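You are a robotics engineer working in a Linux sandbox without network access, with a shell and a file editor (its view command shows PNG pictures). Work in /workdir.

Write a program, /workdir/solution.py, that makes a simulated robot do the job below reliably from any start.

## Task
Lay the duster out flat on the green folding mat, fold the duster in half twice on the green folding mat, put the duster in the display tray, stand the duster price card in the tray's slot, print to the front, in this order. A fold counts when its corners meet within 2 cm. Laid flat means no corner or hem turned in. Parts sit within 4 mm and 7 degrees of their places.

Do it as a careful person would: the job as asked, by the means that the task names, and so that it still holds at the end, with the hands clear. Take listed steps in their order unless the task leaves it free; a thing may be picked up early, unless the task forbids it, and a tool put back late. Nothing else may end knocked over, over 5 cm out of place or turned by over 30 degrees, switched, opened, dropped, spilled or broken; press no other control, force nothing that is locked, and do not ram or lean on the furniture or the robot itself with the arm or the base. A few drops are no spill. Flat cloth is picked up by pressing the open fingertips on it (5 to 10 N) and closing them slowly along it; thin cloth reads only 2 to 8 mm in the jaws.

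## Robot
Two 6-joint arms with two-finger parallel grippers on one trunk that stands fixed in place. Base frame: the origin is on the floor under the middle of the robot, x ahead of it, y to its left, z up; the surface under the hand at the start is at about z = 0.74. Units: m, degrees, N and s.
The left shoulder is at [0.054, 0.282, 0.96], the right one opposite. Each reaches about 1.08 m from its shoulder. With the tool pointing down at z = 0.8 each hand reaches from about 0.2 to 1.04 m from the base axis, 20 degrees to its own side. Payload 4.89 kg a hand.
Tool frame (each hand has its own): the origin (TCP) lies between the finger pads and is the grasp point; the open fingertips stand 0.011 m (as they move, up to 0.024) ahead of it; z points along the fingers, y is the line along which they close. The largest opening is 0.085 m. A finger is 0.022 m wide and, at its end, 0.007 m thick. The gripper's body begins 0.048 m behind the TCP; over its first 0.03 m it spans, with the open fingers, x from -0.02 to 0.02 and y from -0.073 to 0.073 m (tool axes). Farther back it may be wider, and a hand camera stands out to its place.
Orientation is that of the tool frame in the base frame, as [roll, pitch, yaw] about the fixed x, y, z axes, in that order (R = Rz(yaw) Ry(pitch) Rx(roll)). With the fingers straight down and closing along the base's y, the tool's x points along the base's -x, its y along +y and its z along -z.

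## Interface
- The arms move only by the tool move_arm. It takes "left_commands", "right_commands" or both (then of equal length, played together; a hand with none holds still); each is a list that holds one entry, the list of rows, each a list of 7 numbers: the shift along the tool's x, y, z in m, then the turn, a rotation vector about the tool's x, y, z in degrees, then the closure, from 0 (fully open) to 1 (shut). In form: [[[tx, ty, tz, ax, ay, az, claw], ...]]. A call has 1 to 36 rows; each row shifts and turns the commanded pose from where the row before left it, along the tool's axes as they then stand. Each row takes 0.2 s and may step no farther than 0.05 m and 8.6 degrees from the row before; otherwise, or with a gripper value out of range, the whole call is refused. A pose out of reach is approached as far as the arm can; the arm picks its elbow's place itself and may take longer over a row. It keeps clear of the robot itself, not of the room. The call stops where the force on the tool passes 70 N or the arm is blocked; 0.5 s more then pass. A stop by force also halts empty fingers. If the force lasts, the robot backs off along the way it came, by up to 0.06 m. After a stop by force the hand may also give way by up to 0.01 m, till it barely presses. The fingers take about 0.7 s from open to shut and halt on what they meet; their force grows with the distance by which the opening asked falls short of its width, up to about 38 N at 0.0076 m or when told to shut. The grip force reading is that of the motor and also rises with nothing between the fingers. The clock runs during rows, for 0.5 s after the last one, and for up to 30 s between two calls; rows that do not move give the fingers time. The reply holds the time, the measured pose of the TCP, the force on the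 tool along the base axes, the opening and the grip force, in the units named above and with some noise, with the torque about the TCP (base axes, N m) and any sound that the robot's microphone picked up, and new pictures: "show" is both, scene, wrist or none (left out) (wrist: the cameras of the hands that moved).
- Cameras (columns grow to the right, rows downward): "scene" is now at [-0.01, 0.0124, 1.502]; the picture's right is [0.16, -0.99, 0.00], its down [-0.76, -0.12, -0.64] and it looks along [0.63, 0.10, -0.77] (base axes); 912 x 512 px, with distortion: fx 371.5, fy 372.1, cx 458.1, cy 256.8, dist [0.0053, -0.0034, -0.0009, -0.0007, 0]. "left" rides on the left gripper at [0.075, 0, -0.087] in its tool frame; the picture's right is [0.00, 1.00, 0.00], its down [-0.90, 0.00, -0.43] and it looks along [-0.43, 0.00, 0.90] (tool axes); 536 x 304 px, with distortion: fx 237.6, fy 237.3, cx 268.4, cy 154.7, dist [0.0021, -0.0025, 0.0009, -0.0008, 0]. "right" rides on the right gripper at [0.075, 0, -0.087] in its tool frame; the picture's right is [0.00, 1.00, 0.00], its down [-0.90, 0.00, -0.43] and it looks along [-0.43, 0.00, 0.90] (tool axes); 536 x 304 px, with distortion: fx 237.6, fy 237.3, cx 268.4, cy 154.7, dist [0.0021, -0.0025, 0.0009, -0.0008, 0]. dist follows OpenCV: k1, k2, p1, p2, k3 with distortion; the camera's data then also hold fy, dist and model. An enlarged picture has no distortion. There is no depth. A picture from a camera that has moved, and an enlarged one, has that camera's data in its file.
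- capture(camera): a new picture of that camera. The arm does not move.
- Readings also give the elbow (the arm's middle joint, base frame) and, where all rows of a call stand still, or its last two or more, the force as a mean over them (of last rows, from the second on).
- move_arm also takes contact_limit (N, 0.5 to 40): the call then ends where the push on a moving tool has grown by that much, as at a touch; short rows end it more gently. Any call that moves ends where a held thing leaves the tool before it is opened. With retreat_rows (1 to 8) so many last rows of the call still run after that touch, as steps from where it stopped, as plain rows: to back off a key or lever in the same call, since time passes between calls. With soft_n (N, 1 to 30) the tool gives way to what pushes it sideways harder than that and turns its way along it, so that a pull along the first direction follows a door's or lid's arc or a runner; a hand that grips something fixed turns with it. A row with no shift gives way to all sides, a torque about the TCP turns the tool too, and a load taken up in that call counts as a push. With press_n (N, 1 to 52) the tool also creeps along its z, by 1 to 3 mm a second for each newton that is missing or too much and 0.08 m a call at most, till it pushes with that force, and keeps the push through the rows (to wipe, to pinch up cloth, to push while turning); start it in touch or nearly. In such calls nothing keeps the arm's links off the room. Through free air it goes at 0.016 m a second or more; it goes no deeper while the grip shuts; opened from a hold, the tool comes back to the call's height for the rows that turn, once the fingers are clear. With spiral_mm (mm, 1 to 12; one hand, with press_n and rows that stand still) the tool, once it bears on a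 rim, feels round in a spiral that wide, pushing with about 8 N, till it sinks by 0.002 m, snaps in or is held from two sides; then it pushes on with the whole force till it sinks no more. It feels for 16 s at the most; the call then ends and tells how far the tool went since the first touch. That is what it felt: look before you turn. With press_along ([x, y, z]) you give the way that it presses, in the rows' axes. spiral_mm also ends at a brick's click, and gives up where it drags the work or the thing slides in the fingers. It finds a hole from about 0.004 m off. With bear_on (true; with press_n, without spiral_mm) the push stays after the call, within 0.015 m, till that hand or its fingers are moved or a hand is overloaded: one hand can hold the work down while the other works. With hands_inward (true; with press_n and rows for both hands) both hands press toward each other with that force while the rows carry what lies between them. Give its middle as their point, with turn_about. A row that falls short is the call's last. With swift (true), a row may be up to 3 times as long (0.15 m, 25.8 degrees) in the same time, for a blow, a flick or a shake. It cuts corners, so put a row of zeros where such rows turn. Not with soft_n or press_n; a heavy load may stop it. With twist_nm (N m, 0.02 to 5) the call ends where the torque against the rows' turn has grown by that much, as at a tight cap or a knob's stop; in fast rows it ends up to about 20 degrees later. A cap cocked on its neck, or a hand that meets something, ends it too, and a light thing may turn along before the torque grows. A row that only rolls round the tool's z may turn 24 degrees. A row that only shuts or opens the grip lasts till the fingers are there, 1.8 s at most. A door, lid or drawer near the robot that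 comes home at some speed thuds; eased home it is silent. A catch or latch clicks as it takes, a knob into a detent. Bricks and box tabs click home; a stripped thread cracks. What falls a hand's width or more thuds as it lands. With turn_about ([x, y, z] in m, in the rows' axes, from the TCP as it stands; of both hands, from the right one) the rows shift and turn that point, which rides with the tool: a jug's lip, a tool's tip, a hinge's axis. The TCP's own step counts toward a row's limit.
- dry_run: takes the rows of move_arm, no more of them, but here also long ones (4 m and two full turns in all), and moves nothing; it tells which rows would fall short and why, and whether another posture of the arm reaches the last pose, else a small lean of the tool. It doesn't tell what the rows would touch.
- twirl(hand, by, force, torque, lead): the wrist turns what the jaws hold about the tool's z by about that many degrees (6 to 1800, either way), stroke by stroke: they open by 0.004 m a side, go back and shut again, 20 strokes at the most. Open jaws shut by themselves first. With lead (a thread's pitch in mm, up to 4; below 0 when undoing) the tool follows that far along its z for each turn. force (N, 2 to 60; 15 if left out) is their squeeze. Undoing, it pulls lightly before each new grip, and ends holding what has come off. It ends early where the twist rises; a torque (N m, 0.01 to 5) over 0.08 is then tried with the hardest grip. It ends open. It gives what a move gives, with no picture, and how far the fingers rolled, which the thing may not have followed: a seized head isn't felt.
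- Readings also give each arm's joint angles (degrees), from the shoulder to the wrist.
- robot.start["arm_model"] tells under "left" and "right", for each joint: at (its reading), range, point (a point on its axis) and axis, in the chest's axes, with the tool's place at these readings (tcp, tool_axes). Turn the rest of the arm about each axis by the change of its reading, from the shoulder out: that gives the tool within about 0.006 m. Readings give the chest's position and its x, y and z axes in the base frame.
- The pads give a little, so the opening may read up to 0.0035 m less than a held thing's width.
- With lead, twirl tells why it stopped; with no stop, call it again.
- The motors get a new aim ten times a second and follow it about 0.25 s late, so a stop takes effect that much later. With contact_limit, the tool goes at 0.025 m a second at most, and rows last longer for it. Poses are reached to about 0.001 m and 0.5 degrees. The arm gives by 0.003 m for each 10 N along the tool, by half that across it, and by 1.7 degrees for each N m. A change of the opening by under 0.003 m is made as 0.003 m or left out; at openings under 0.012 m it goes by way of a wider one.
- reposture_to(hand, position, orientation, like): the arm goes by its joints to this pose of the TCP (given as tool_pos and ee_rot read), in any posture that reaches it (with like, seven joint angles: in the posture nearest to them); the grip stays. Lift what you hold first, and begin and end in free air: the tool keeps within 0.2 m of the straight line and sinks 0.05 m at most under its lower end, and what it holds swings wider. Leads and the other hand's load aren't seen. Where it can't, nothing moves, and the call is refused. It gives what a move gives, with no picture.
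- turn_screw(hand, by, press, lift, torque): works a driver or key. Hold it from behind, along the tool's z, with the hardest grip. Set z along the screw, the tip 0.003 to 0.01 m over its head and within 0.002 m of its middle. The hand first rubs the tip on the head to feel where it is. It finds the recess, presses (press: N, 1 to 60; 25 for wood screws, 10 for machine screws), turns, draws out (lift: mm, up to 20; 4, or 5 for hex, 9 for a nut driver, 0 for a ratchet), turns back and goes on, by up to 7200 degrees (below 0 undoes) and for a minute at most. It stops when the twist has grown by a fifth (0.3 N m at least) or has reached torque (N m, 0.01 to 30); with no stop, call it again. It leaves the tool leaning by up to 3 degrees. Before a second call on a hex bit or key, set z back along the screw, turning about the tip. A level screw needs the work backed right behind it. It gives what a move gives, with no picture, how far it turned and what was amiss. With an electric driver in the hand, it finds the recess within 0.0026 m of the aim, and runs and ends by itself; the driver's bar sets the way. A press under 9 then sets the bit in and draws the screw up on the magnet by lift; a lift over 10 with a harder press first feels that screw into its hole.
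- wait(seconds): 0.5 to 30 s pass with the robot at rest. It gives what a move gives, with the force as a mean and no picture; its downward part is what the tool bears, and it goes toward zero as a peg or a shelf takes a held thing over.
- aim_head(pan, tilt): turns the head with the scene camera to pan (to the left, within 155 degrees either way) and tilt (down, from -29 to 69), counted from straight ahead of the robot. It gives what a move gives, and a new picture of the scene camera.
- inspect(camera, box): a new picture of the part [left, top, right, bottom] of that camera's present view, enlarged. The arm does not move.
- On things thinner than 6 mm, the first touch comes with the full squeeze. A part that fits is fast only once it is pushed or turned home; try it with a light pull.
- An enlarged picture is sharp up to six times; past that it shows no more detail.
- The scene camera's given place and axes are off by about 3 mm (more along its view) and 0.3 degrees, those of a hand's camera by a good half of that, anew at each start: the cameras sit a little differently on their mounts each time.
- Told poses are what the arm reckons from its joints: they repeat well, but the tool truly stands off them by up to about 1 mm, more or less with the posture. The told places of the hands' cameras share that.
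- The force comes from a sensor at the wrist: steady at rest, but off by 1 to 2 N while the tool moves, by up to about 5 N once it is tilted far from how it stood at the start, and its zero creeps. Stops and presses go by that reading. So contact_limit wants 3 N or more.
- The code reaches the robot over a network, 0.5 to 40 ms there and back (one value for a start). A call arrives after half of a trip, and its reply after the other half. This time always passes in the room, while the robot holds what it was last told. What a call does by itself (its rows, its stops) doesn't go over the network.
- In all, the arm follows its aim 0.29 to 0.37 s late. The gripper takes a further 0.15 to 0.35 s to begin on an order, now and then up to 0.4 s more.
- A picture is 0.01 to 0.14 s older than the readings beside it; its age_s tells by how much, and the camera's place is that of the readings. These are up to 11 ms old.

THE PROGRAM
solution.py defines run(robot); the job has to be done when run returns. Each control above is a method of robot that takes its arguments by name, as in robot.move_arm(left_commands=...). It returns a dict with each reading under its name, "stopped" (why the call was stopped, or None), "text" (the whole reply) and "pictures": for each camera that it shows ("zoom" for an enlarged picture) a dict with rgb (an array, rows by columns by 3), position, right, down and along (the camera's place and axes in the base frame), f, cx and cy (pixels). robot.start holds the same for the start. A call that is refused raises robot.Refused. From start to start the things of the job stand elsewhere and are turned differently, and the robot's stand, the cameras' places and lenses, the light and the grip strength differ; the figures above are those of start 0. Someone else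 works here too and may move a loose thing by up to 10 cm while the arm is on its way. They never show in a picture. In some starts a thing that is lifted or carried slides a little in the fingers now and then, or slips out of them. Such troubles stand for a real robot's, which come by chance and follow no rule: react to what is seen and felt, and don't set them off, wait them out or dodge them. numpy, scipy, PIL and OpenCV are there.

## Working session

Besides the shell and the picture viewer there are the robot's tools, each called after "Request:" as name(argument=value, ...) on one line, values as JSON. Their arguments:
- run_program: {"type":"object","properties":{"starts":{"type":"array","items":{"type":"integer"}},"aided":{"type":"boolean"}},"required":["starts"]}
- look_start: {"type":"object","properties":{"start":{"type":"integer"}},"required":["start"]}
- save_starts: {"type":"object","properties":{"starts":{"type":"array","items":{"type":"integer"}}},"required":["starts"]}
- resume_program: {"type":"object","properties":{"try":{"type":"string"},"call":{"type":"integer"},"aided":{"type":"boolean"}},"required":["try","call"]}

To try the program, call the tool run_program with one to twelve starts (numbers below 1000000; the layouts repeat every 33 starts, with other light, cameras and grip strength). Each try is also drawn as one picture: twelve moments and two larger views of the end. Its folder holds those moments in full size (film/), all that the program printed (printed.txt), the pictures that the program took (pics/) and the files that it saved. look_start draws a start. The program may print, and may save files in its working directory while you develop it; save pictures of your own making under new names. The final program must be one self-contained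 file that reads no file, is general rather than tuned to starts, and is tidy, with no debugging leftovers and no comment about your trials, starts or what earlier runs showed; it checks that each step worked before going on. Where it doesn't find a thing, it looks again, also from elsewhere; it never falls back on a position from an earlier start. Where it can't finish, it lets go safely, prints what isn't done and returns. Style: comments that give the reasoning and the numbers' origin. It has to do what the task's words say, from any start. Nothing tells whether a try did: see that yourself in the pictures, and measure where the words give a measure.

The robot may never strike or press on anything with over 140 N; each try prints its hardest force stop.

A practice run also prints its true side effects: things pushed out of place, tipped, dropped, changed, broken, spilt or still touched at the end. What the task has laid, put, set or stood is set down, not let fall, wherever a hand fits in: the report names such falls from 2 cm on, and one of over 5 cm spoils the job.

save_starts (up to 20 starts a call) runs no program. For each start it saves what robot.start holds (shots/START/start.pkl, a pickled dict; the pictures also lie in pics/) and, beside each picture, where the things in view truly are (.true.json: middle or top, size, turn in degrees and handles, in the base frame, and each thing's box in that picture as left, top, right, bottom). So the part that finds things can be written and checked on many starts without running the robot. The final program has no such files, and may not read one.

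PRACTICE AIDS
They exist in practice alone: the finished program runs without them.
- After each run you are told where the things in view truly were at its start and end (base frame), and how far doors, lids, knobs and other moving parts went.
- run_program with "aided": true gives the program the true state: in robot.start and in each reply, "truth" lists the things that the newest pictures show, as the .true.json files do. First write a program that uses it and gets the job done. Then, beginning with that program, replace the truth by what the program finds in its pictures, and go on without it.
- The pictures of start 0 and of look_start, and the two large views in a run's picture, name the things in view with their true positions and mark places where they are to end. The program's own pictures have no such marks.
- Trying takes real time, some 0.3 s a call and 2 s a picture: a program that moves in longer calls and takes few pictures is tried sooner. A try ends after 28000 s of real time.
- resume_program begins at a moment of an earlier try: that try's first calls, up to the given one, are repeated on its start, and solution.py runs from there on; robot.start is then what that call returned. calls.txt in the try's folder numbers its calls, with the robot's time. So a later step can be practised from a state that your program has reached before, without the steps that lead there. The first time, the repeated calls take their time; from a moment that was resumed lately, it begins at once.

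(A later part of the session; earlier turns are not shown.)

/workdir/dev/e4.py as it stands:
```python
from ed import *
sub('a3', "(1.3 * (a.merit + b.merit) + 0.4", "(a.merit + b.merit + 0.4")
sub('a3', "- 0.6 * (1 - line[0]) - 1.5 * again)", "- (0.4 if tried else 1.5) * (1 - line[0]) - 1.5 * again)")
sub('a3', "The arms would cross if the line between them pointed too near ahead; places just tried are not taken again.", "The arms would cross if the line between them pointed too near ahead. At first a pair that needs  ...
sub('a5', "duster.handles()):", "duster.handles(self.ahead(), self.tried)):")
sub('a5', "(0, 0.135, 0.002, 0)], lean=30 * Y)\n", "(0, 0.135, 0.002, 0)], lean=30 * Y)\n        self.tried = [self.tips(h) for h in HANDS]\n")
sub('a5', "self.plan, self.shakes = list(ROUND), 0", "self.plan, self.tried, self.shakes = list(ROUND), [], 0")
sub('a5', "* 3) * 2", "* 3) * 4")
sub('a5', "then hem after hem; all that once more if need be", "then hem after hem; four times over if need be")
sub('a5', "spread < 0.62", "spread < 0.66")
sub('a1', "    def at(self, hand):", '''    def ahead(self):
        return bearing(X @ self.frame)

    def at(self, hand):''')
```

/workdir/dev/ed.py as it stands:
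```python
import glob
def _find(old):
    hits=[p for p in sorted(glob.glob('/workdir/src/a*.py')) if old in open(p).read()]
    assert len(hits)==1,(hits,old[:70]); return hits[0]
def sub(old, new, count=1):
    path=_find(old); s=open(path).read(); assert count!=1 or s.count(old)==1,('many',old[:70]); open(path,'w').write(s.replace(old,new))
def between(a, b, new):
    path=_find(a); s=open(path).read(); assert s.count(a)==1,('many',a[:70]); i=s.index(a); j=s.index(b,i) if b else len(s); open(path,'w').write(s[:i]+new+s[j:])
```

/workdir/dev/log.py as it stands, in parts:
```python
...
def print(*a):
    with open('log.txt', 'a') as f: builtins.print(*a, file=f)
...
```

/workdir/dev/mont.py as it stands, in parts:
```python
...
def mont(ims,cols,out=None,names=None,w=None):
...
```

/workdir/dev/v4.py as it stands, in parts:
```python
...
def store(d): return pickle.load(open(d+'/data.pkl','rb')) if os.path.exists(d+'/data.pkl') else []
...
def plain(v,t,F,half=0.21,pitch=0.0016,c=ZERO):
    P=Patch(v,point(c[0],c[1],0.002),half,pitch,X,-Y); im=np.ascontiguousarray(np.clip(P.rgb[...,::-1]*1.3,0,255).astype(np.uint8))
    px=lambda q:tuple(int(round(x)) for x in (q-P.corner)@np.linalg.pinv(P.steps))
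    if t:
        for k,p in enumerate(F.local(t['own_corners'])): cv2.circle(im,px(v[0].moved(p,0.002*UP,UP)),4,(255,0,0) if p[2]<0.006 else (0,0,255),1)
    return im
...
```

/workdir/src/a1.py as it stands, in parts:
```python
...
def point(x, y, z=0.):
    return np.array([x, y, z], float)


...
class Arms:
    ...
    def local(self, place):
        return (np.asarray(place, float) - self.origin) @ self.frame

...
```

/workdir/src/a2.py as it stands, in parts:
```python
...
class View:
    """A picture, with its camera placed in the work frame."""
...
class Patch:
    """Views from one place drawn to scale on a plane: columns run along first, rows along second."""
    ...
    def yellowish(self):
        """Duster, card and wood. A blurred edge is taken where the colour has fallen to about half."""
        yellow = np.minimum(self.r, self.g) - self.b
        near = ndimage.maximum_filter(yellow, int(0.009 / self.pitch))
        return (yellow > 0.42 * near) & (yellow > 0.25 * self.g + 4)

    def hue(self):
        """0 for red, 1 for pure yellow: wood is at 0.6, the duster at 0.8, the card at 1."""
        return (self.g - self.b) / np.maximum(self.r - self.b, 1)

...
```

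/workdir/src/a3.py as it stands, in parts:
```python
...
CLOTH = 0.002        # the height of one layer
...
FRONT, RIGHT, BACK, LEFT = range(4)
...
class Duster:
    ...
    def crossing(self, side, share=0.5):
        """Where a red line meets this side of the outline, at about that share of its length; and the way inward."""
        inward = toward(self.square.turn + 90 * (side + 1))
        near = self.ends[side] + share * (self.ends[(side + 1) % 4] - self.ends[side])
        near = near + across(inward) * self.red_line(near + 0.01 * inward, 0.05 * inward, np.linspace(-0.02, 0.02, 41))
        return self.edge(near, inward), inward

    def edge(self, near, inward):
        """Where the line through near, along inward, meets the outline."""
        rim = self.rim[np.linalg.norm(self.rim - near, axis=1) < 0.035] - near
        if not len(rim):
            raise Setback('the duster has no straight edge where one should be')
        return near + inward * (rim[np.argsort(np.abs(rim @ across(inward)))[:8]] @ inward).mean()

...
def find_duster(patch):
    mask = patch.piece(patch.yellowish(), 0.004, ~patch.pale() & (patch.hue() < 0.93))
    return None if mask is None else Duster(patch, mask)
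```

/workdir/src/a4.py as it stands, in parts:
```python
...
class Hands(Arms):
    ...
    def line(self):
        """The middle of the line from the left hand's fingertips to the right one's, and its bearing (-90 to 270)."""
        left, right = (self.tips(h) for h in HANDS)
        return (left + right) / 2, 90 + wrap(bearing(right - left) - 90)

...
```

View /workdir/view/v.png

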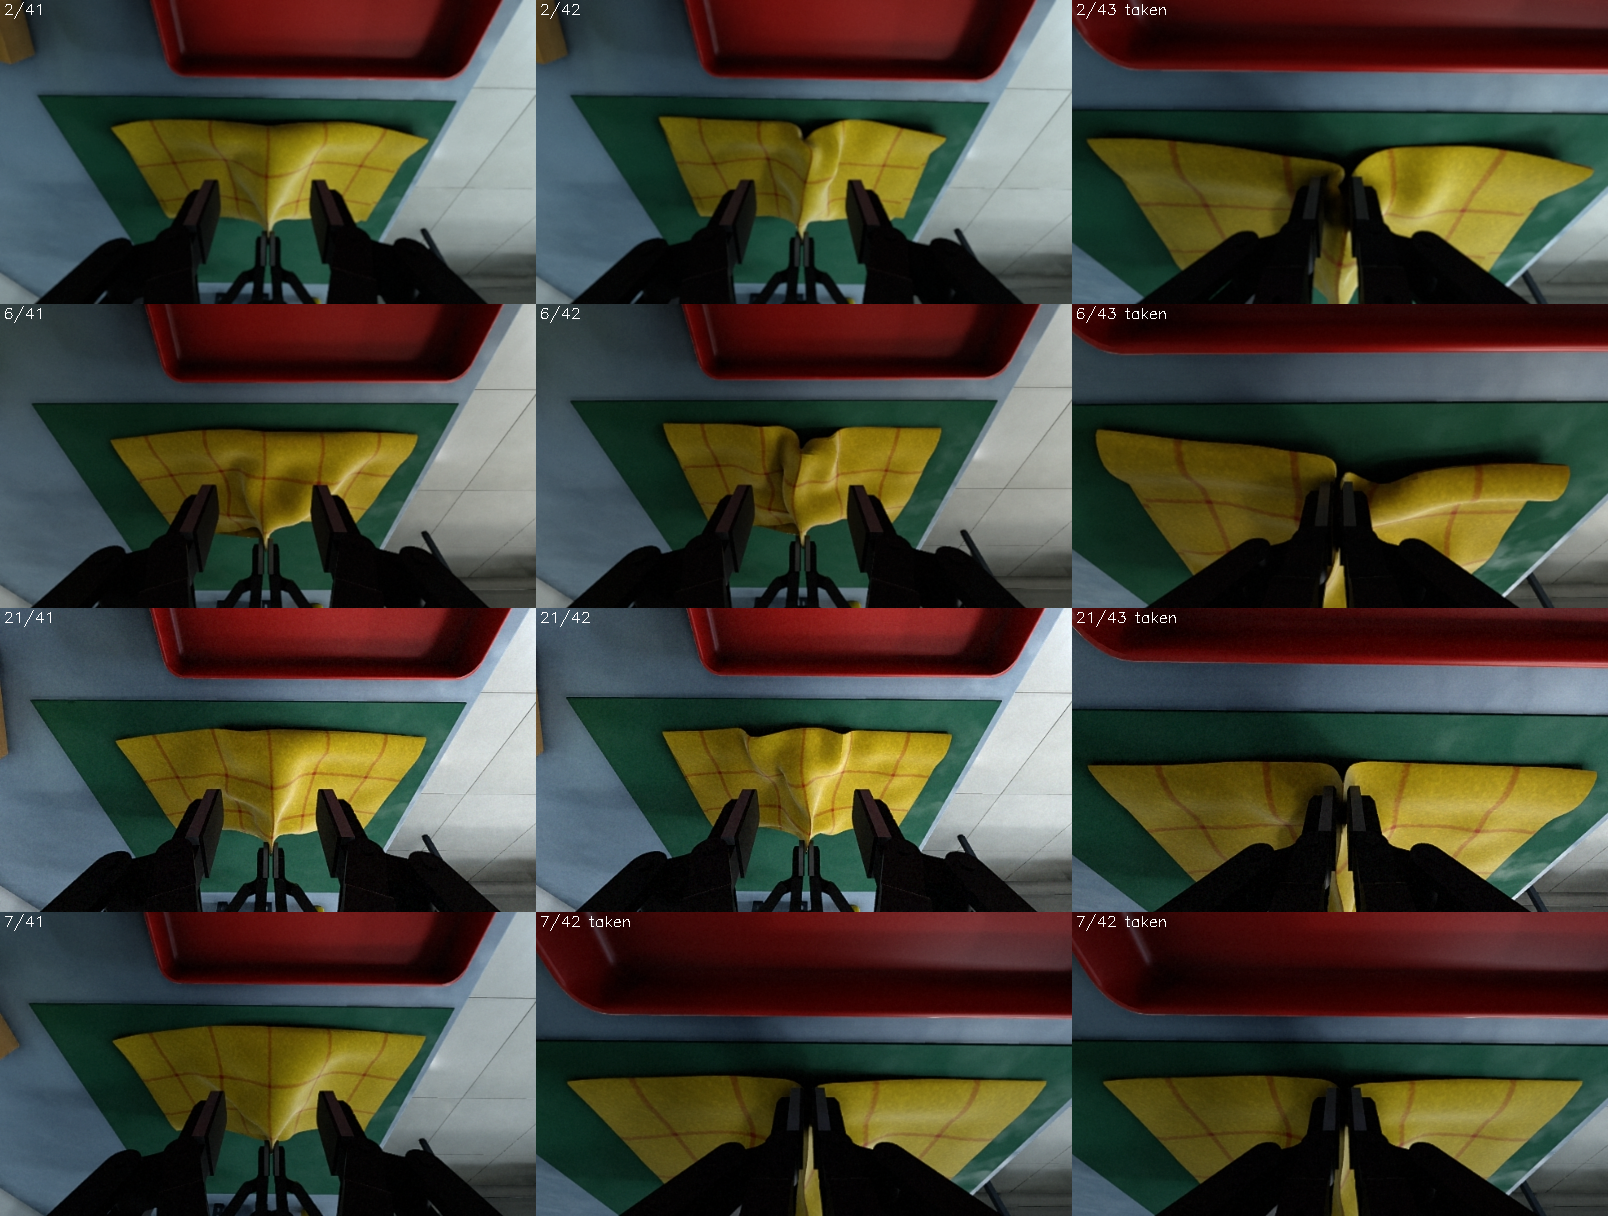

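```bash
cd /workdir/dev; cat > t37.py <<'EOF'
from v4 import *
ims=[];nm=[]
for s in (2,6,21,12,29,10,7,31):
    S=store(f'/workdir/runs/066_start{s}')
    ts=[i for i,e in enumerate(S) if e['tag']=='taken'][0]
    f=max(i for i,e in enumerate(S[:ts]) if e['tag']=='survey1'); F=Fr(S[f]['frame'])
    du=find_duster(Patch([View(S[f-1]['pic'],F),View(S[f]['pic'],F)],point(0,0.03,CLOTH),0.32))
    (edge,_),(loop,_)=du.crossing(LEFT),du.crossing(RIGHT)
    v=View(S[f+2]['pic'],F); p=Patch([v],point(*loop[:2],CLOTH),(0.07,0.17),0.001)
    m=p.yellowish()&(p.hue()>0.6)
    prof=[];old=[]
    for dy in (-140,-100,-70,-50,-25,-12,0,12,25,50,70,100,140):
        r=m[170+dy]; prof.append(np.flatnonzero(r[:100]).max()-70 if r[:100].any() else -99)
        old.append(round((du.edge(loop+dy*0.001*Y,-X)-loop)[0]*1000))
    o0=F.local(S[f]['truth']['duster']['own_corners']); o1=F.local(S[f+2]['truth']['duster']['own_corners'])
    print(s,'eye',((v.eye-loop)*1000).round(),np.array(prof)-old,'corners',((o1-o0)[:,:2]*1000).round().astype(int).tolist())
    im=np.ascontiguousarray(np.clip(p.rgb[::-1,:,::-1]*1.4,0,255).astype(np.uint8)); im=cv2.resize(im,None,fx=1.5,fy=1.5); cv2.line(im,(105,0),(105,600),(255,0,0),1); ims.append(im); nm.append(str(s))
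mont(ims,8,'/workdir/view/v.png',nm)
EOF
python3 t37.py; grep -n "0.01\b\|deep" ../src_old/a6.py | head; cat ../runs/065_start29/log.txt | cut -c1-150 | head -20
```

```text
2 eye [114.   2. 201.] [-24 -13 -10 -11 -12 -12 -14 -13 -12  -9  -8  -8 -14] corners [[-18, 30], [-11, 20], [-12, -19], [-13, -25]]
6 eye [115.   0. 200.] [-16 -14 -14 -14 -13 -13 -13 -13 -11 -11 -12 -16 -22] corners [[-17, 38], [-13, 39], [-23, -29], [-21, -25]]
21 eye [113.   1. 200.] [-16 -13 -10 -10  -9  -8 -11 -10 -11  -8  -9 -14 -21] corners [[-21, 29], [-16, 30], [-20, -30], [-22, -33]]
12 eye [112.   2. 201.] [-13  -8  -5  -5  -2  -6 -10  -7  -4  -6  -4  -8 -14] corners [[-16, 26], [-17, -38], [-19, -32], [-17, 26]]
29 eye [115.  -2. 202.] [-11  -7  -4  -3  -1  -3  -8  -5  -3  -6  -4  -7 -14] corners [[-13, 26], [-16, -33], [-14, -25], [-16, 30]]
10 eye [114.  -2. 201.] [ -9  -5  -2  -3   0  -2  -4  -3  -1  -2  -4  -9 -14] corners [[-14, 24], [-18, -32], [-16, -25], [-14, 24]]
7 eye [114.   3. 202.] [-10  -6  -4  -3  -2  -2  -2  -1   0  -2  -3  -8 -19] corners [[-15, 28], [-13, 23], [-21, -33], [-20, -37]]
31 eye [111.  -1. 202.] [-13  -7  -4  -1   2   2   1   2   2  -1  -4  -8 -18] corners [[-18, 29], [-15, 30], [-18, -32], [-19, -30]]
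20:                (travel - 0.01, 0.02), (travel, low))
37:        self.tauten(2, self.span + 0.01)
69:        spot = loop - P.get('deep', 0.01) * inward + 0.005 * UP      # so the fingers' lowest edge is on the first fold itself
71:        strip = edge + (0.45 * bare + 0.01) * inward
75:        for deeper in (0, 0.004, -0.004):
78:            self.touch_down({'right': shifted(pose, (-0.003 * inward if offset is None else offset) - deeper * inward)}, 0.05)
139:            pose = self.stance(hand, Grasp(spot, bearing(inward) + 90), 0.01, play=45)
140:            self.move({hand: [self.above(hand, spot, pose, 0.01)]}, opening=0.01)
141:            self.stroke({hand: pose}, {hand: -0.002 * inward}, 4, 0.01)
SURVEY 3 call 4 t 229.0 folds 1 area 0.5 at [107 -21] 0.0 sides [157 317 155 311] bows [3 2 2 3] | open 0.53 top 12 true [  9 313   5 307]
  bare 0.011 0
 stance ('left', 180, array([30.,  0.]))
  offset [-1 -1] 0.001
 squeeze [0.0031]
  offset [-2 -3] 0.001
 squeeze [0.0031]
 taut 0.1 0.134:1.5
SURVEY 10 call 30 t 273.8 folds 2 area 0.26 at [ 87 -64] 2.0 sides [155 159 160 149] bows [6 2 5 5] | open 0.27 top 21 true [11  6 17  6] GAP 18 [ 8 -
  gap 0.016
END t 273.8 real 295
```

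View /workdir/view/v.png

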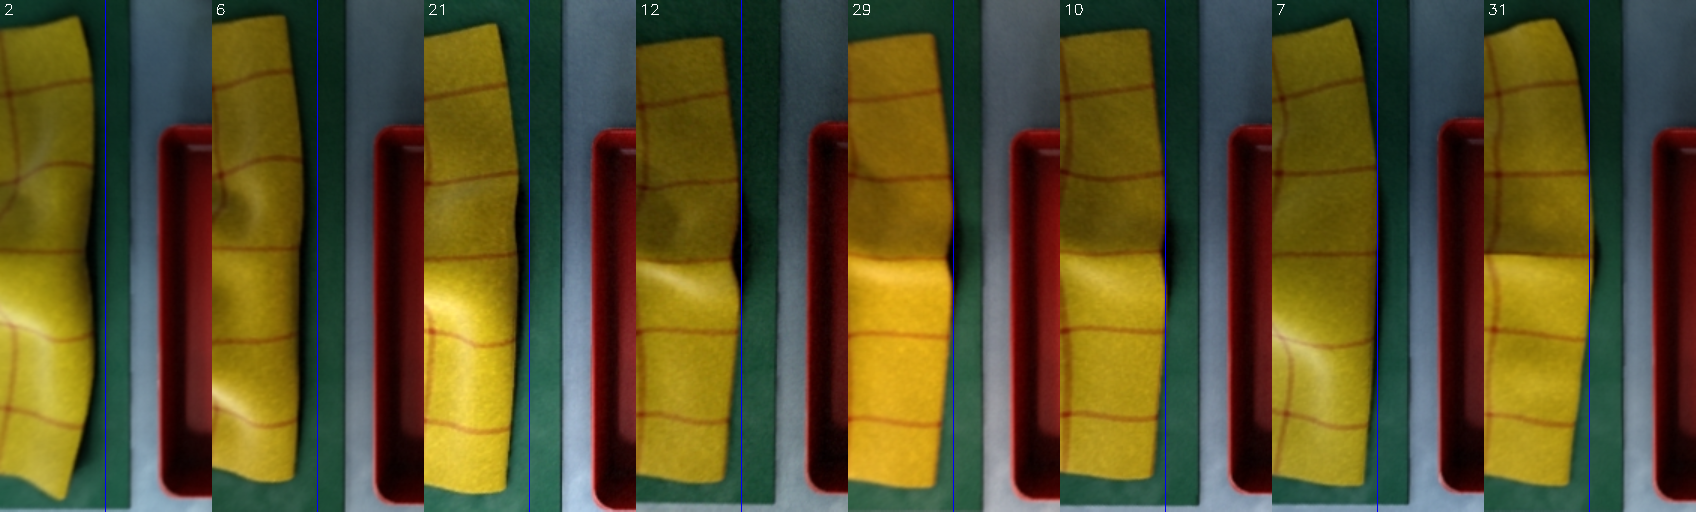

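```bash
cd /workdir; ls -lt --time-style=+%H:%M dev/*.py | awk '{print $6,$7}' | sed 's/dev\///' | tr '\n' ' '; echo; grep -ln "0.035 \* UP\|bear_on" dev/*.py; for r in runs/04[4-9]_* runs/05[0-3]_* runs/060_*; do [ -f $r/log.txt ] && awk -v r=$(basename $r) '/STEP 1|variant/{f=1} f&&/stance/{g=1} g&&/SURVEY/{ $0=substr($0,index($0,"folds")); sub(/ at .*\| open/,"",$0); print r, s, substr($0,1,75); exit} g&&/squeeze|taut|Setb/{s=s $0}' $r/log.txt; done | sed 's/squeeze//g' | cut -c1-200
```

```text
06:35 t37.py 05:46 t36.py 05:43 t35.py 05:43 sm.py 05:43 k2.py 05:40 t34.py 05:40 t33.py 05:39 t32.py 05:39 ed.py 05:37 v12.py 05:33 t31.py 05:26 k12.py 04:26 k11.py 04:20 r1.py 04:19 t30.py 04:16 g2.py 04:15 g1.py 03:23 k10.py 03:19 log.py 02:40 k9.py 02:39 v11.py 01:32 k7.py 01:30 e4.py 01:26 t22.py 01:26 e3.py 01:17 k8.py 01:16 e2.py 01:16 e1.py 01:14 t21.py 01:13 t20.py 01:12 d2.py 00:29 k6.py 00:29 e.py 00:05 t18.py 23:34 k5.py 22:59 t17.py 22:59 k4.py 22:59 t16.py 22:14 t15.py 22:12 t14.py 21:44 t13.py 21:44 t12.py 21:40 t11.py 21:16 k3.py 21:16 keys.py 21:16 t10.py 21:14 v10.py 20:47 t9.py 20:47 t7.py 20:47 t8.py 20:46 v9.py 20:41 t6.py 20:41 k1.py 20:39 t5.py 20:38 t4.py 20:37 v8.py 20:19 c5.py 20:18 v7.py 20:07 c5h.py 19:45 v6.py 19:32 v5.py 19:20 v2.py 19:20 t3.py 19:20 c4.py 18:53 c3b.py 18:53 c3a.py 18:53 c3.py 18:52 v4.py 18:38 c2.py 18:36 t2.py 18:34 v3.py 18:31 data.py 18:22 c1.py 18:21 v1.py 18:13 t1.py 17:54 d7.py 17:54 e18.py 17:41 e17.py 17:02 e16.py 17:02 d6.py 16:40 s6.py 16:40 e15.py 16:40 d5.py 16:24 e14.py 16:24 d4.py 16:23 s5.py 16:04 e13.py 16:04 d3.py 15:38 e12.py 15:36 s4.py 15:22 d1.py 15:16 e11.py 15:16 m1.py 15:11 s3.py 14:57 e10.py 14:57 lib0.py 14:39 e9.py 14:16 e8.py 14:05 s2.py 14:05 e7.py 13:58 last.py 13:58 e6.py 13:51 e5.py 13:50 util.py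 13:26 mont.py 13:21 list.py 
dev/c3.py
dev/e1.py
044_start0   [0.0067, 0.0031] taut 0.7 0.131:2.4 folds 2 area 0.25 0.27 top 22 true [ 4  2 13  8] [ 3 -8  1] [1 0 3] [-2  3 
044_start10   [0.0032, 0.0023]Setback: only the upper layer was caught folds None area 0.44 0.45 top 33 true [265  17 270  21]
044_start11   [0.0028, 0.002]Setback: only the upper layer was caught folds None area 0.43 0.45 top 37 true [  7 273  11 262]
044_start2   [0.0077, 0.002] taut 0.5 0.124:2.3 folds 2 area 0.26 0.27 top 29 true [11 13 12 21] [-11   1   1] [10 -5  1] [
044_start26   [0.0033, 0.0029] taut -0.5 0.124:1.1 folds 2 area 0.25 0.27 top 25 true [11  7 11 10] [ 7 -2  1] [-3 -4  3] [-5 
044_start27   [0.0045, 0.0024] taut 0.3 0.128:2.9 0.127:1.5 folds 2 area 0.25 0.27 top 25 true [13  9 10 11] [ 5 -9  1] [2 3 1] [-7  6 
044_start3   [0.0043, 0.0023] taut 0.4 0.124:4.1 0.123:1.5 folds 2 area 0.26 0.28 top 34 true [13 26 10 36] [-18  -3   1] [18 -2  1] [
044_start32   [0.004, 0.0032] taut 0.3 0.124:5.2 0.122:0.9 folds 2 area 0.26 0.27 top 29 true [23 23 10 41] [18 -3  1] [-9  8  4] [-22
044_start5   [0.004, 0.0024] taut 0.5 0.126:6.4 0.125:1.0 folds None area 0.25 0.26 top 38 true [ 8 24 10 17] [11 -3  1] [-13  -3   5
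044_start7   [0.0039, 0.0037] taut -0.1 0.120:0.2 0.127:5.5 0.125:1.3 folds 2 area 0.24 0.25 top 34 true [32 17 23 49] [30 -9  1] [2 5 1] [-14  1
045_start0   [0.002, 0.002] taut 0.5 0.258:0.5 0.268:0.6 0.278:0.8 0.287:3.4 folds None area 0.92 0.94 top 24 true [316 306 295 294]
045_start132   [0.0017, 0.0023] taut 0.0 0.260:0.0 0.270:0.3 0.280:0.4 0.288:3.4 0.287:2.7 folds None area 0.92 0.95 top 20 true [318 300 302 296]
045_start165   [0.0016, 0.002] taut 0.4 0.259:0.9 0.263:0.9 0.267:0.6 0.278:0.6 0.287:0.9 0.291:0.8 0.302:0.7 0.311:1.3 0.314:2.1 0.318:3.3 folds None area 0.94 0.97 top 19 true [317 303 311 293]
045_start198   [0.0021, 0.0028] taut -0.2 0.260:0.4 0.265:0.4 0.268:0.2 0.279:0.2 0.287:3.9 0.286:2.9 folds None area 0.87 0.9 top 28 true [318 288 282 293]
045_start2   [0.0099, 0.002] taut -0.0 0.239:0.1 0.249:0.5 0.253:0.2 0.263:0.4 0.273:1.4 0.276:1.9 folds None area 0.85 0.89 top 28 true [317 302 253 260]
045_start231   [0.002, 0.002] taut 0.0 0.258:0.2 0.268:-0.0 0.278:0.4 0.288:0.6 0.292:0.4 0.295:0.2 0.304:4.2 0.302:2.8 folds None area 0.92 0.94 top 21 true [318 303 308 290]
045_start26   [0.0029, 0.0024] taut -0.7 0.221:0.9 0.224:2.1 folds None area 0.8 0.83 top 33 true [313 274 288 269]
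045_start3   [0.0023, 0.0023] taut 0.5 0.228:0.2 0.238:-0.1 0.247:0.4 0.257:0.2 0.264:7.4 0.261:2.5 folds None area 0.85 0.87 top 25 true [271 297 290 284]
045_start32   [0.0036, 0.0023] taut 0.1 0.230:1.3 0.234:2.7 folds None area 0.75 0.76 top 35 true [199 305 223 276]
045_start33   [0.002, 0.0024] taut 0.5 0.258:0.7 0.267:2.9 folds None area 0.89 0.93 top 20 true [316 304 291 286]
045_start66   [0.0015, 0.0027] taut 0.2 0.259:0.5 0.269:0.1 0.278:0.5 0.287:4.0 0.286:3.0 folds None area 0.87 0.9 top 21 true [317 297 295 294]
045_start99   [0.0028, 0.0037] taut 0.2 0.262:0.5 0.271:0.6 0.274:0.6 0.278:0.6 0.288:2.1 folds None area 0.91 0.93 top 19 true [316 298 294 296]
046_start0   [0.002, 0.0028] taut 0.5 0.258:0.4 0.268:0.7 0.278:0.8 0.286:3.2 folds None area 0.87 0.9 top 20 true [317 298 292 295]
046_start132   [0.0017, 0.0027] taut -0.1 0.261:0.4 0.265:0.3 0.270:0.4 0.273:0.3 0.278:0.5 0.281:0.5 0.285:1.6 0.288:4.1 0.287:2.4 folds None area 0.88 0.91 top 19 true [317 297 300 295]
046_start165   [0.002, 0.0023] taut 0.2 0.261:1.0 0.265:0.8 0.270:0.7 0.272:0.8 0.277:0.7 0.281:1.1 0.285:1.1 0.288:0.8 0.293:0.9 0.296:1.0 0.300:2.0 folds None area 0.9 0.93 top 22 true [317 303 286 
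046_start198   [0.0021, 0.0024] taut -0.1 0.258:-0.1 0.268:0.1 0.278:0.2 0.288:0.2 0.297:2.7 folds None area 0.91 0.93 top 19 true [318 301 305 292]
046_start231   [0.0025, 0.0028] taut 0.1 0.259:0.1 0.269:0.4 0.278:0.4 0.286:4.3 0.285:3.0 folds None area 0.89 0.92 top 29 true [318 282 287 302]
046_start26   [0.0024, 0.002] taut -0.7 0.223:1.3 folds None area 0.79 0.81 top 35 true [312 271 271 285]
046_start264   [0.0016, 0.0029] taut 0.4 0.254:0.4 0.263:0.7 0.274:0.5 0.283:0.5 0.293:0.3 0.301:4.8 0.300:2.7 folds None area 0.89 0.9 top 35 true [318 303 312 270]
046_start297   [0.0021, 0.0021] taut -0.1 0.254:0.2 0.264:0.5 0.268:0.8 0.271:2.5 folds None area 0.83 0.87 top 35 true [315 301 303 259]
046_start33   [0.0015, 0.0024] taut -0.0 0.259:0.7 0.263:0.6 0.267:0.4 0.277:0.2 0.286:3.5 0.285:2.0 folds None area 0.92 0.95 top 23 true [317 299 300 298]
046_start330   [0.002, 0.0024] taut 0.3 0.259:0.6 0.269:0.7 0.273:0.5 0.283:0.7 0.287:1.3 0.290:2.4 folds None area 0.92 0.92 top 22 true [317 302 303 294]
046_start66   [0.0015, 0.0027] taut 0.1 0.256:0.2 0.266:0.4 0.276:0.3 0.285:3.3 folds None area 0.92 0.96 top 19 true [317 305 309 296]
046_start99   [0.0021, 0.0028] taut 0.2 0.261:0.5 0.271:0.6 0.275:0.7 0.278:0.5 0.288:1.7 0.292:2.9 folds None area 0.87 0.89 top 25 true [317 301 294 291]
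047_start0   [0.0017, 0.0025] taut 0.4 0.257:0.2 0.268:0.6 0.278:1.2 0.281:0.7 0.292:1.0 0.295:2.2 folds None area 0.91 0.95 top 20 true [317 300 304 299]
047_start132   [0.0023, 0.0027] taut 0.1 0.262:0.2 0.271:0.2 0.281:0.7 0.284:1.7 0.287:3.9 0.286:2.9 folds None area 0.88 0.91 top 18 true [317 301 295 295]
047_start165   [0.002, 0.0023] taut 0.5 0.262:0.7 0.271:2.8 folds None area 0.89 0.91 top 25 true [316 301 300 294]
047_start198   [0.0018, 0.0028] taut -0.3 0.261:0.3 0.264:0.6 0.268:0.3 0.272:0.1 0.282:0.2 0.286:1.9 folds None area 0.87 0.89 top 23 true [316 292 293 291]
047_start231   [0.002, 0.0028] taut 0.1 0.259:0.4 0.268:0.7 0.271:2.4 folds None area 0.87 0.89 top 22 true [318 298 291 297]
047_start26   [0.0024, 0.002] taut -1.0 0.219:1.1 folds None area 0.78 0.81 top 35 true [312 264 274 286]
047_start264   [0.0019, 0.0019] taut -0.2 0.258:0.4 0.261:0.4 0.266:0.5 0.269:0.4 0.273:0.4 0.277:0.4 0.281:1.8 folds None area 0.89 0.91 top 31 true [317 310 308 270]
047_start297   [0.0021, 0.0021] taut -0.2 0.257:0.1 0.267:1.1 0.270:2.1 folds None area 0.89 0.91 top 20 true [316 299 305 296]
047_start33   [0.0015, 0.0028] taut 0.0 0.259:0.6 0.263:0.4 0.275:0.4 0.276:0.5 0.281:0.7 0.284:2.4 folds None area 0.95 0.97 top 19 true [317 306 308 283]
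047_start330   [0.002, 0.0027] taut 0.4 0.258:1.0 0.262:0.4 0.272:0.6 0.280:2.2 folds None area 0.85 0.86 top 28 true [317 289 283 271]
047_start66   [0.002, 0.0024] taut 0.1 0.259:0.4 0.269:0.4 0.278:0.7 0.282:1.8 0.285:3.8 0.284:2.8 folds None area 0.86 0.89 top 22 true [317 300 294 296]
047_start99   [0.0023, 0.0037] taut -0.0 0.257:0.6 0.260:0.6 0.265:0.7 0.268:0.6 0.273:0.6 0.277:0.5 0.280:0.8 0.284:1.1 0.288:3.3 0.287:2.4 folds None area 0.88 0.92 top 18 true [318 297 296 295]
048_start0   [0.002, 0.002] taut 0.1 0.258:0.5 0.268:0.7 0.272:0.7 0.276:0.8 0.280:0.9 0.284:0.5 0.294:2.0 folds None area 0.9 0.92 top 21 true [317 299 298 298]
048_start165   [0.0029, 0.002] taut 0.5 0.263:1.0 0.266:0.7 0.276:0.8 0.284:4.2 0.283:3.5 folds None area 0.83 0.86 top 22 true [272 311 297 280]
048_start2   [0.0055, 0.0029] taut -0.5 0.239:0.4 0.242:0.0 0.246:0.1 0.250:0.3 0.253:0.2 0.258:0.6 0.262:0.7 0.264:1.2 0.270:1.6 folds None area 0.85 0.88 top 23 true [317 301 260 261]
048_start231   [0.002, 0.0028] taut 0.0 0.254:0.3 0.264:0.5 0.269:0.3 0.279:0.9 0.282:1.2 0.285:2.8 folds None area 0.88 0.9 top 19 true [317 292 295 297]
048_start26   [0.0029, 0.002] taut -0.3 0.219:0.3 0.223:1.1 0.226:2.8 folds None area 0.78 0.82 top 37 true [313 274 277 272]
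048_start27   [0.0024, 0.0024] taut 0.0 0.223:0.2 0.233:0.4 0.243:1.8 folds None area 0.75 0.77 top 29 true [274 274 230 282]
048_start3   [0.016, 0.0023] taut -0.2 0.228:0.1 0.238:0.2 0.242:0.1 0.252:0.2 0.256:1.7 folds None area 0.89 0.9 top 21 true [317 299 293 286]
048_start32   [0.0044, 0.0023] taut -0.2 0.231:0.4 0.234:0.3 0.239:0.2 0.242:0.3 0.246:0.3 0.251:0.5 0.255:0.6 0.258:0.9 0.262:1.4 0.266:2.8 folds None area 0.88 0.88 top 20 true [278 305 260 273]
048_start33   [0.0024, 0.0024] taut 0.2 0.255:0.4 0.265:0.7 0.269:2.7 folds None area 0.85 0.87 top 30 true [315 303 299 266]
048_start5   [0.0036, 0.0024] taut 0.1 0.240:0.3 0.250:0.5 0.260:2.9 folds None area 0.73 0.75 top 38 true [269 295 267 244]
048_start66   [0.002, 0.0036] taut 0.1 0.256:0.4 0.266:0.2 0.276:0.5 0.279:0.6 0.283:2.0 folds None area 0.86 0.9 top 18 true [317 289 301 296]
048_start99   [0.0021, 0.0028] taut 0.1 0.261:0.5 0.271:0.6 0.274:0.6 0.279:0.5 0.288:3.4 folds None area 0.92 0.94 top 21 true [318 303 304 291]
049_start0   [0.0017, 0.0025] taut 0.3 0.257:0.6 0.268:0.7 0.272:0.8 0.275:0.6 0.285:0.7 0.295:1.3 0.300:1.6 0.302:4.4 0.301:2.0 folds None area 0.94 0.97 top 16 true [318 302 309 308]
049_start165   [0.0016, 0.0023] taut 0.2 0.259:0.7 0.264:0.9 0.268:0.7 0.272:0.7 0.275:0.5 0.286:1.1 0.290:2.4 folds None area 0.87 0.89 top 23 true [317 301 294 290]
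049_start2   [0.0024, 0.0024] taut 0.0 0.241:-0.0 0.250:0.1 0.261:0.9 0.263:1.5 0.267:4.1 0.265:2.6 folds None area 0.89 0.91 top 26 true [317 297 274 281]
049_start231   [0.002, 0.0025] taut 0.3 0.260:0.4 0.270:0.4 0.279:2.3 folds None area 0.89 0.91 top 18 true [316 301 296 298]
049_start26   [0.0024, 0.002] taut -0.4 0.222:5.6 0.218:1.9 folds None area 0.8 0.82 top 34 true [312 268 275 293]
049_start27   [0.0024, 0.0024] taut 0.2 0.226:0.3 0.237:0.6 0.241:1.4 0.244:2.8 folds None area 0.82 0.84 top 29 true [316 289 234 279]
049_start3   [0.0148, 0.0027] taut -0.2 0.223:-0.3 0.234:0.1 0.244:0.3 0.247:0.5 0.251:0.5 0.254:1.2 0.258:1.6 folds None area 0.87 0.89 top 20 true [316 299 271 283]
049_start32   [0.002, 0.0023] taut 0.1 0.228:0.2 0.238:0.4 0.247:2.8 folds None area 0.81 0.81 top 21 true [240 305 247 265]
049_start33   [0.002, 0.0032] taut 0.2 0.253:0.4 0.263:1.1 0.266:3.1 folds None area 0.78 0.81 top 31 true [274 294 244 311]
049_start5   [0.0024, 0.0024] taut -0.3 0.237:0.4 0.241:0.5 0.245:0.4 0.249:0.2 0.253:0.5 0.257:0.8 0.260:2.6 folds None area 0.76 0.77 top 37 true [268 292 270 244]
049_start66   [0.0015, 0.0024] taut 0.0 0.257:0.6 0.260:0.6 0.264:1.0 0.268:2.4 folds None area 0.81 0.83 top 26 true [315 290 289 283]
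049_start99   [0.0021, 0.0028] taut 0.2 0.257:0.5 0.268:0.5 0.277:0.7 0.282:0.7 0.284:1.0 0.288:3.4 folds None area 0.9 0.92 top 22 true [318 293 297 291]
050_start0   [0.002, 0.0025] taut 0.4 0.259:0.4 0.269:0.4 0.278:0.9 0.282:0.6 0.290:5.4 0.288:2.7 folds None area 0.92 0.95 top 19 true [318 300 298 297]
050_start165   [0.002, 0.0023] taut 0.3 0.242:0.3 0.251:0.6 0.261:0.7 0.265:0.7 0.269:0.8 0.273:1.2 0.277:0.8 0.281:0.8 0.284:0.7 0.289:2.2 folds None area 0.86 0.87 top 23 true [317 299 296 294]
050_start2   [0.0088, 0.0024] taut -0.1 0.240:0.1 0.251:0.5 0.254:0.5 0.258:0.3 0.268:0.5 0.272:1.7 folds None area 0.85 0.87 top 24 true [316 298 267 255]
050_start231   [0.002, 0.0028] taut -0.1 0.258:0.4 0.262:0.3 0.272:0.6 0.275:1.0 0.279:2.0 folds None area 0.87 0.89 top 27 true [316 299 304 276]
050_start26   [0.0024, 0.002] taut 0.5 0.222:5.1 0.220:2.7 folds None area 0.77 0.78 top 34 true [262 280 269 295]
050_start27   [0.0024, 0.0024] taut 0.4 0.225:0.6 0.235:0.5 0.244:1.8 0.247:3.4 folds None area 0.82 0.83 top 19 true [235 302 288 280]
050_start3   [0.0023, 0.0023] taut -0.3 0.231:0.2 0.235:0.2 0.238:0.5 0.243:0.2 0.246:0.3 0.251:0.0 0.260:2.5 folds None area 0.86 0.87 top 26 true [272 299 290 286]
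050_start32   [0.0032, 0.0023] taut -0.0 0.231:0.2 0.241:0.3 0.251:0.7 0.254:1.6 0.257:3.7 0.256:2.5 folds None area 0.82 0.83 top 35 true [316 233 258 276]
050_start33   [0.002, 0.002] taut 0.0 0.258:0.2 0.268:0.6 0.271:0.5 0.276:0.6 0.279:0.7 0.283:2.1 folds None area 0.93 0.96 top 20 true [317 302 311 294]
050_start5   [0.0024, 0.0024] taut 0.6 0.238:0.4 0.248:0.6 0.258:1.7 0.260:4.4 0.259:2.8 folds None area 0.75 0.75 top 39 true [268 295 271 244]
050_start66   [0.0015, 0.0024] taut 0.3 0.255:0.6 0.266:0.4 0.276:0.4 0.285:0.4 0.295:1.0 0.299:1.6 0.303:2.7 folds None area 0.89 0.92 top 21 true [316 301 311 275]
050_start99   [0.0021, 0.0023] taut 0.2 0.261:0.5 0.271:0.5 0.281:0.7 0.285:0.8 0.288:2.3 folds None area 0.87 0.89 top 23 true [317 298 294 291]
051_start0   [0.0017, 0.0025] taut 0.4 0.262:0.9 0.265:0.4 0.275:0.6 0.285:2.8 folds None area 0.92 0.93 top 19 true [316 300 302 298]
051_start165   [0.0029, 0.002] taut 0.7 0.264:0.8 0.274:0.8 0.283:1.4 0.286:3.1 folds None area 0.86 0.89 top 37 true [317 311 294 278]
051_start2   [0.0033, 0.002] taut 0.1 0.237:0.0 0.247:0.2 0.257:2.3 folds None area 0.76 0.78 top 35 true [275 285 251 268]
051_start231   [0.002, 0.002] taut 0.2 0.260:0.5 0.270:0.3 0.279:-0.2 0.289:0.8 0.293:1.6 0.296:3.6 0.295:2.5 folds None area 0.91 0.93 top 19 true [318 299 303 297]
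051_start26   [0.0024, 0.002] taut -0.5 0.221:-0.3 0.231:1.2 0.234:2.6 folds None area 0.82 0.84 top 26 true [315 272 279 292]
051_start27   [0.0024, 0.0033] taut 0.3 0.224:0.6 0.234:0.5 0.243:3.1 folds None area 0.74 0.75 top 25 true [232 259 227 282]
051_start3   [0.0156, 0.0035] taut -0.2 0.229:0.1 0.239:0.5 0.242:0.2 0.246:0.1 0.255:2.6 folds None area 0.82 0.84 top 24 true [317 269 278 293]
051_start32   [0.002, 0.0023] taut -0.0 0.230:0.4 0.232:0.8 0.237:1.9 folds None area 0.77 0.78 top 42 true [295 237 236 271]
051_start33   [0.0024, 0.0028] taut 0.3 0.256:0.5 0.263:4.2 0.262:3.6 folds None area 0.87 0.87 top 31 true [315 281 286 294]
051_start5   [0.0024, 0.0024] taut 0.4 0.240:0.4 0.251:0.6 0.260:2.9 folds None area 0.76 0.77 top 33 true [272 295 264 243]
051_start66   [0.0015, 0.0027] taut 0.3 0.252:0.5 0.262:0.7 0.272:0.7 0.276:0.7 0.280:0.4 0.288:3.9 0.287:2.7 folds None area 0.87 0.91 top 20 true [316 293 297 296]
051_start99   [0.0021, 0.0028] taut -0.1 0.259:0.6 0.262:0.6 0.266:0.6 0.271:0.7 0.274:0.9 0.278:0.4 0.283:1.0 0.285:1.7 folds None area 0.91 0.93 top 20 true [318 297 303 293]
053_start1   [0.0024, 0.0024] taut -0.2 0.243:1.1 0.246:2.4 folds None area 0.84 0.86 top 29 true [293 294 270 279]
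053_start10   [0.0023, 0.0023] taut -0.6 0.235:-0.2 0.244:0.1 0.248:-0.3 0.257:-0.1 0.262:0.4 0.265:0.2 0.270:0.1 0.274:0.4 0.278:0.7 0.281:1.0 0.284:0.8 0.290:1.4 folds None area 0.76 0.77 top 43 tru
053_start11   [0.0028, 0.0024] taut -0.3 0.238:0.1 0.241:0.3 0.246:0.6 0.249:0.4 0.253:0.5 0.257:0.5 0.261:0.5 0.264:1.4 folds None area 0.79 0.8 top 30 true [230 300 263 239]
053_start12   [0.002, 0.0024] taut -0.2 0.247:0.4 0.251:0.5 0.254:0.6 0.258:0.3 0.262:0.4 0.266:0.4 0.270:-0.1 0.279:1.1 0.282:4.2 0.281:2.5 folds None area 0.87 0.89 top 24 true [317 308 292 293]
053_start13   [0.0043]  [0.0]  [0.0015] taut -0.1 0.129:0.5 folds None area 0.29 0.3 top 25 true [30 16 40  6] GAP 42 [18  0  1] [-24  
053_start14   [0.0015, 0.0019] taut 0.1 0.253:0.6 0.257:0.6 0.260:0.3 0.271:0.7 0.273:0.8 0.278:1.0 0.282:2.7 folds None area 0.91 0.91 top 25 true [316 284 265 280]
053_start16 Setback: a hand did not get down to the duster folds None area 0.34 0.37 top 64 true [115 126 270 154]
053_start24   [0.0044]  [0.006] taut 0.6 0.141:1.9 folds 2 area 0.26 0.27 top 17 true [11  7  8  8] GAP 11 [ 1 -4  1] [-7  0  
053_start4   [0.0132, 0.0025] taut 0.5 0.205:0.2 0.215:0.2 0.224:-0.2 0.234:0.4 0.244:0.1 0.255:0.2 0.264:0.4 0.274:0.9 0.278:0.8 0.287:1.0 0.291:1.7 0.295:2.3 folds None area 0.74 0.76 top 34 true [2
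053_start6   [0.0048]  [0.0051] taut 0.2 0.135:1.1 folds 2 area 0.25 0.28 top 17 true [4 6 7 5] GAP 7 [3 0 1] [0 3 3] [-4 -1  
053_start7   [0.0023, 0.0048] taut 0.0 0.213:0.2 0.222:0.4 0.232:0.5 0.236:0.4 0.246:1.0 0.250:2.8 folds None area 0.83 0.87 top 27 true [315 263 274 300]
053_start9   [0.002, 0.0029] taut -0.1 0.217:-0.1 0.227:-0.0 0.237:0.4 0.241:0.2 0.251:0.1 0.261:0.2 0.271:0.3 0.275:0.1 0.285:0.4 0.289:1.2 0.292:1.5 0.296:3.3 0.296:2.6 folds None area 0.84 0.84 top
060_start1   [0.0041]  [0.0065] taut -0.2 0.138:0.7 folds 2 area 0.26 0.28 top 18 true [ 9  9 12  8] GAP 15 [ 1 -4  1] [-6 -1  
060_start13   [0.0043]  [0.0056] taut 0.3 0.137:0.9 folds 2 area 0.26 0.26 top 19 true [5 5 6 7] GAP 9 [ 1 -4  1] [1 1 3] [-4  
060_start16   [0.0031]  [0.0027] taut -0.6 0.122:-0.6 0.131:1.6 0.130:0.7 folds 2 area 0.26 0.28 top 21 true [ 3 18  9  9] GAP 18 [ 5 -1  1] [7 2 2] 
060_start21   [0.0027]  [0.0]  [0.0]Setback: the right hand did not get both layers folds None area 0.41 0.43 top 53 true [  2 249  22 230]
060_start22   [0.0036]  [0.0052] taut 0.7 0.137:1.9 folds None area 0.27 0.28 top 24 true [24 21 21 14] GAP 29 [ 1 -3  1] [-13 
060_start23   [0.006]  [0.0048] taut -0.4 0.137:0.0 folds 2 area 0.25 0.27 top 17 true [ 4 12 14  7] GAP 14 [ 0 -5  1] [-1  2  
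060_start25   [0.0071]  [0.0028] taut -0.2 0.139:1.4 folds 2 area 0.26 0.27 top 17 true [ 5 11  8  9] GAP 11 [ 1 -5  1] [-3  3  
060_start28   [0.0048]  [0.0036] taut 0.1 0.121:0.1 0.131:0.4 0.141:1.1 folds 2 area 0.25 0.27 top 17 true [ 3 11 13  5] GAP 13 [ 2 -2  1] [-2 -1  
060_start29   [0.006]  [0.0043] taut -0.0 0.141:0.1 0.149:2.8 0.148:1.7 folds 2 area 0.26 0.26 top 16 true [ 4 12 13  5] GAP 14 [ 0 -2  2] [-4  0  
060_start30   [0.0044]  [0.0053] taut -0.1 0.137:0.9 folds 2 area 0.26 0.28 top 18 true [ 6 12 15  6] GAP 16 [-1 -6  1] [-5 -2  
060_start31   [0.0056]  [0.0043] taut 0.0 0.123:0.0 0.134:0.5 folds 2 area 0.26 0.27 top 29 true [17  8 13  2] GAP 18 [-3 -2  1] [-3  3  
060_start5   [0.004]  [0.004] taut -0.2 0.143:2.4 0.142:0.9 folds 2 area 0.26 0.27 top 15 true [12  6  9  8] GAP 13 [-1 -2  1] [2 2 4] 
```

```bash
cd /workdir; ls runs/063_start29 | head; grep -n -A16 "def fold_again" runs/063_start29/*.py runs/063*/solution.py 2>/dev/null | head -30; sed -n 1,60p dev/k12.py; grep -n "deep" dev/k1[012].py dev/e1.py dev/e4.py | cut -c1-200
```

```text
calls.txt
data.pkl
film
film.png
log.txt
pics
printed.txt
solution.py
runs/063_start29/solution.py:1116:    def fold_again(self, duster):
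runs/063_start29/solution.py-1117-        """Leaves the second fold toward the front.
runs/063_start29/solution.py-1118-
runs/063_start29/solution.py-1119-        Fingers pressed on two layers draw up only the upper one. So that one is slid back, and the left hand
runs/063_start29/solution.py-1120-        pinches the bare strip of the lower one, whose ridge then carries both. The right hand closes on that ridge."""
runs/063_start29/solution.py-1121-        duster, bare = self.stagger(duster)
runs/063_start29/solution.py-1122-        (edge, _), (loop, _) = duster.crossing(LEFT), duster.crossing(RIGHT)
runs/063_start29/solution.py-1123-        inward = unit(loop - edge)
runs/063_start29/solution.py-1124-        spot = loop - 0.006 * inward + 0.005 * UP
runs/063_start29/solution.py-1125-        pose = self.stance('right', Grasp(spot, bearing(-inward), -14 * inward), 0.05)
runs/063_start29/solution.py-1126-        pose = shifted(pose, self.close_in(duster, {'right': spot}, {'right': pose}, 0.05)['right'])
runs/063_start29/solution.py-1127-        strip = edge + (0.45 * bare + 0.01) * inward
runs/063_start29/solution.py-1128-        self.pinch(duster, {'left': Grasp(strip + CLOTH * UP, bearing(inward), 30 * inward)}, 0.055, 7)
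runs/063_start29/solution.py-1129-        # Lifted by 0.035 m, the ridge runs right across to the first fold. The upper layer alone reads 2 mm.
runs/063_start29/solution.py-1130-        for height, deeper in ((0.035, 0), (0.05, 0.006)):
runs/063_start29/solution.py-1131-            self.move({'left': [self.reach('left', strip + 0.004 * inward + height * UP, *self.pose('left')[1:])]}, step=0.015, rest=1)
runs/063_start29/solution.py-1132-            self.touch_down({'right': shifted(pose, -deeper * inward)}, 0.05)
--
runs/063_start0/solution.py:1116:    def fold_again(self, duster):
runs/063_start0/solution.py-1117-        """Leaves the second fold toward the front.
runs/063_start0/solution.py-1118-
runs/063_start0/solution.py-1119-        Fingers pressed on two layers draw up only the upper one. So that one is slid back, and the left hand
runs/063_start0/solution.py-1120-        pinches the bare strip of the lower one, whose ridge then carries both. The right hand closes on that ridge."""
runs/063_start0/solution.py-1121-        duster, bare = self.stagger(duster)
runs/063_start0/solution.py-1122-        (edge, _), (loop, _) = duster.crossing(LEFT), duster.crossing(RIGHT)
runs/063_start0/solution.py-1123-        inward = unit(loop - edge)
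runs/063_start0/solution.py-1124-        spot = loop - 0.006 * inward + 0.005 * UP
runs/063_start0/solution.py-1125-        pose = self.stance('right', Grasp(spot, bearing(-inward), -14 * inward), 0.05)
runs/063_start0/solution.py-1126-        pose = shifted(pose, self.close_in(duster, {'right': spot}, {'right': pose}, 0.05)['right'])
runs/063_start0/solution.py-1127-        strip = edge + (0.45 * bare + 0.01) * inward
def run(robot):
    s = resumed(Job, robot, '063_start29')
    try:
        d = s.survey(); s.fold_again(d); d = s.survey(); print('  gap', d.gap())
    except Exception as e:
        print('FAIL', traceback.format_exc()[-700:])
    finish(s)
dev/e1.py:104:        for deeper in (0, 0.008):
dev/e1.py:105:            self.touch_down({'right': shifted(pose, -deeper * inward)}, 0.05)
```

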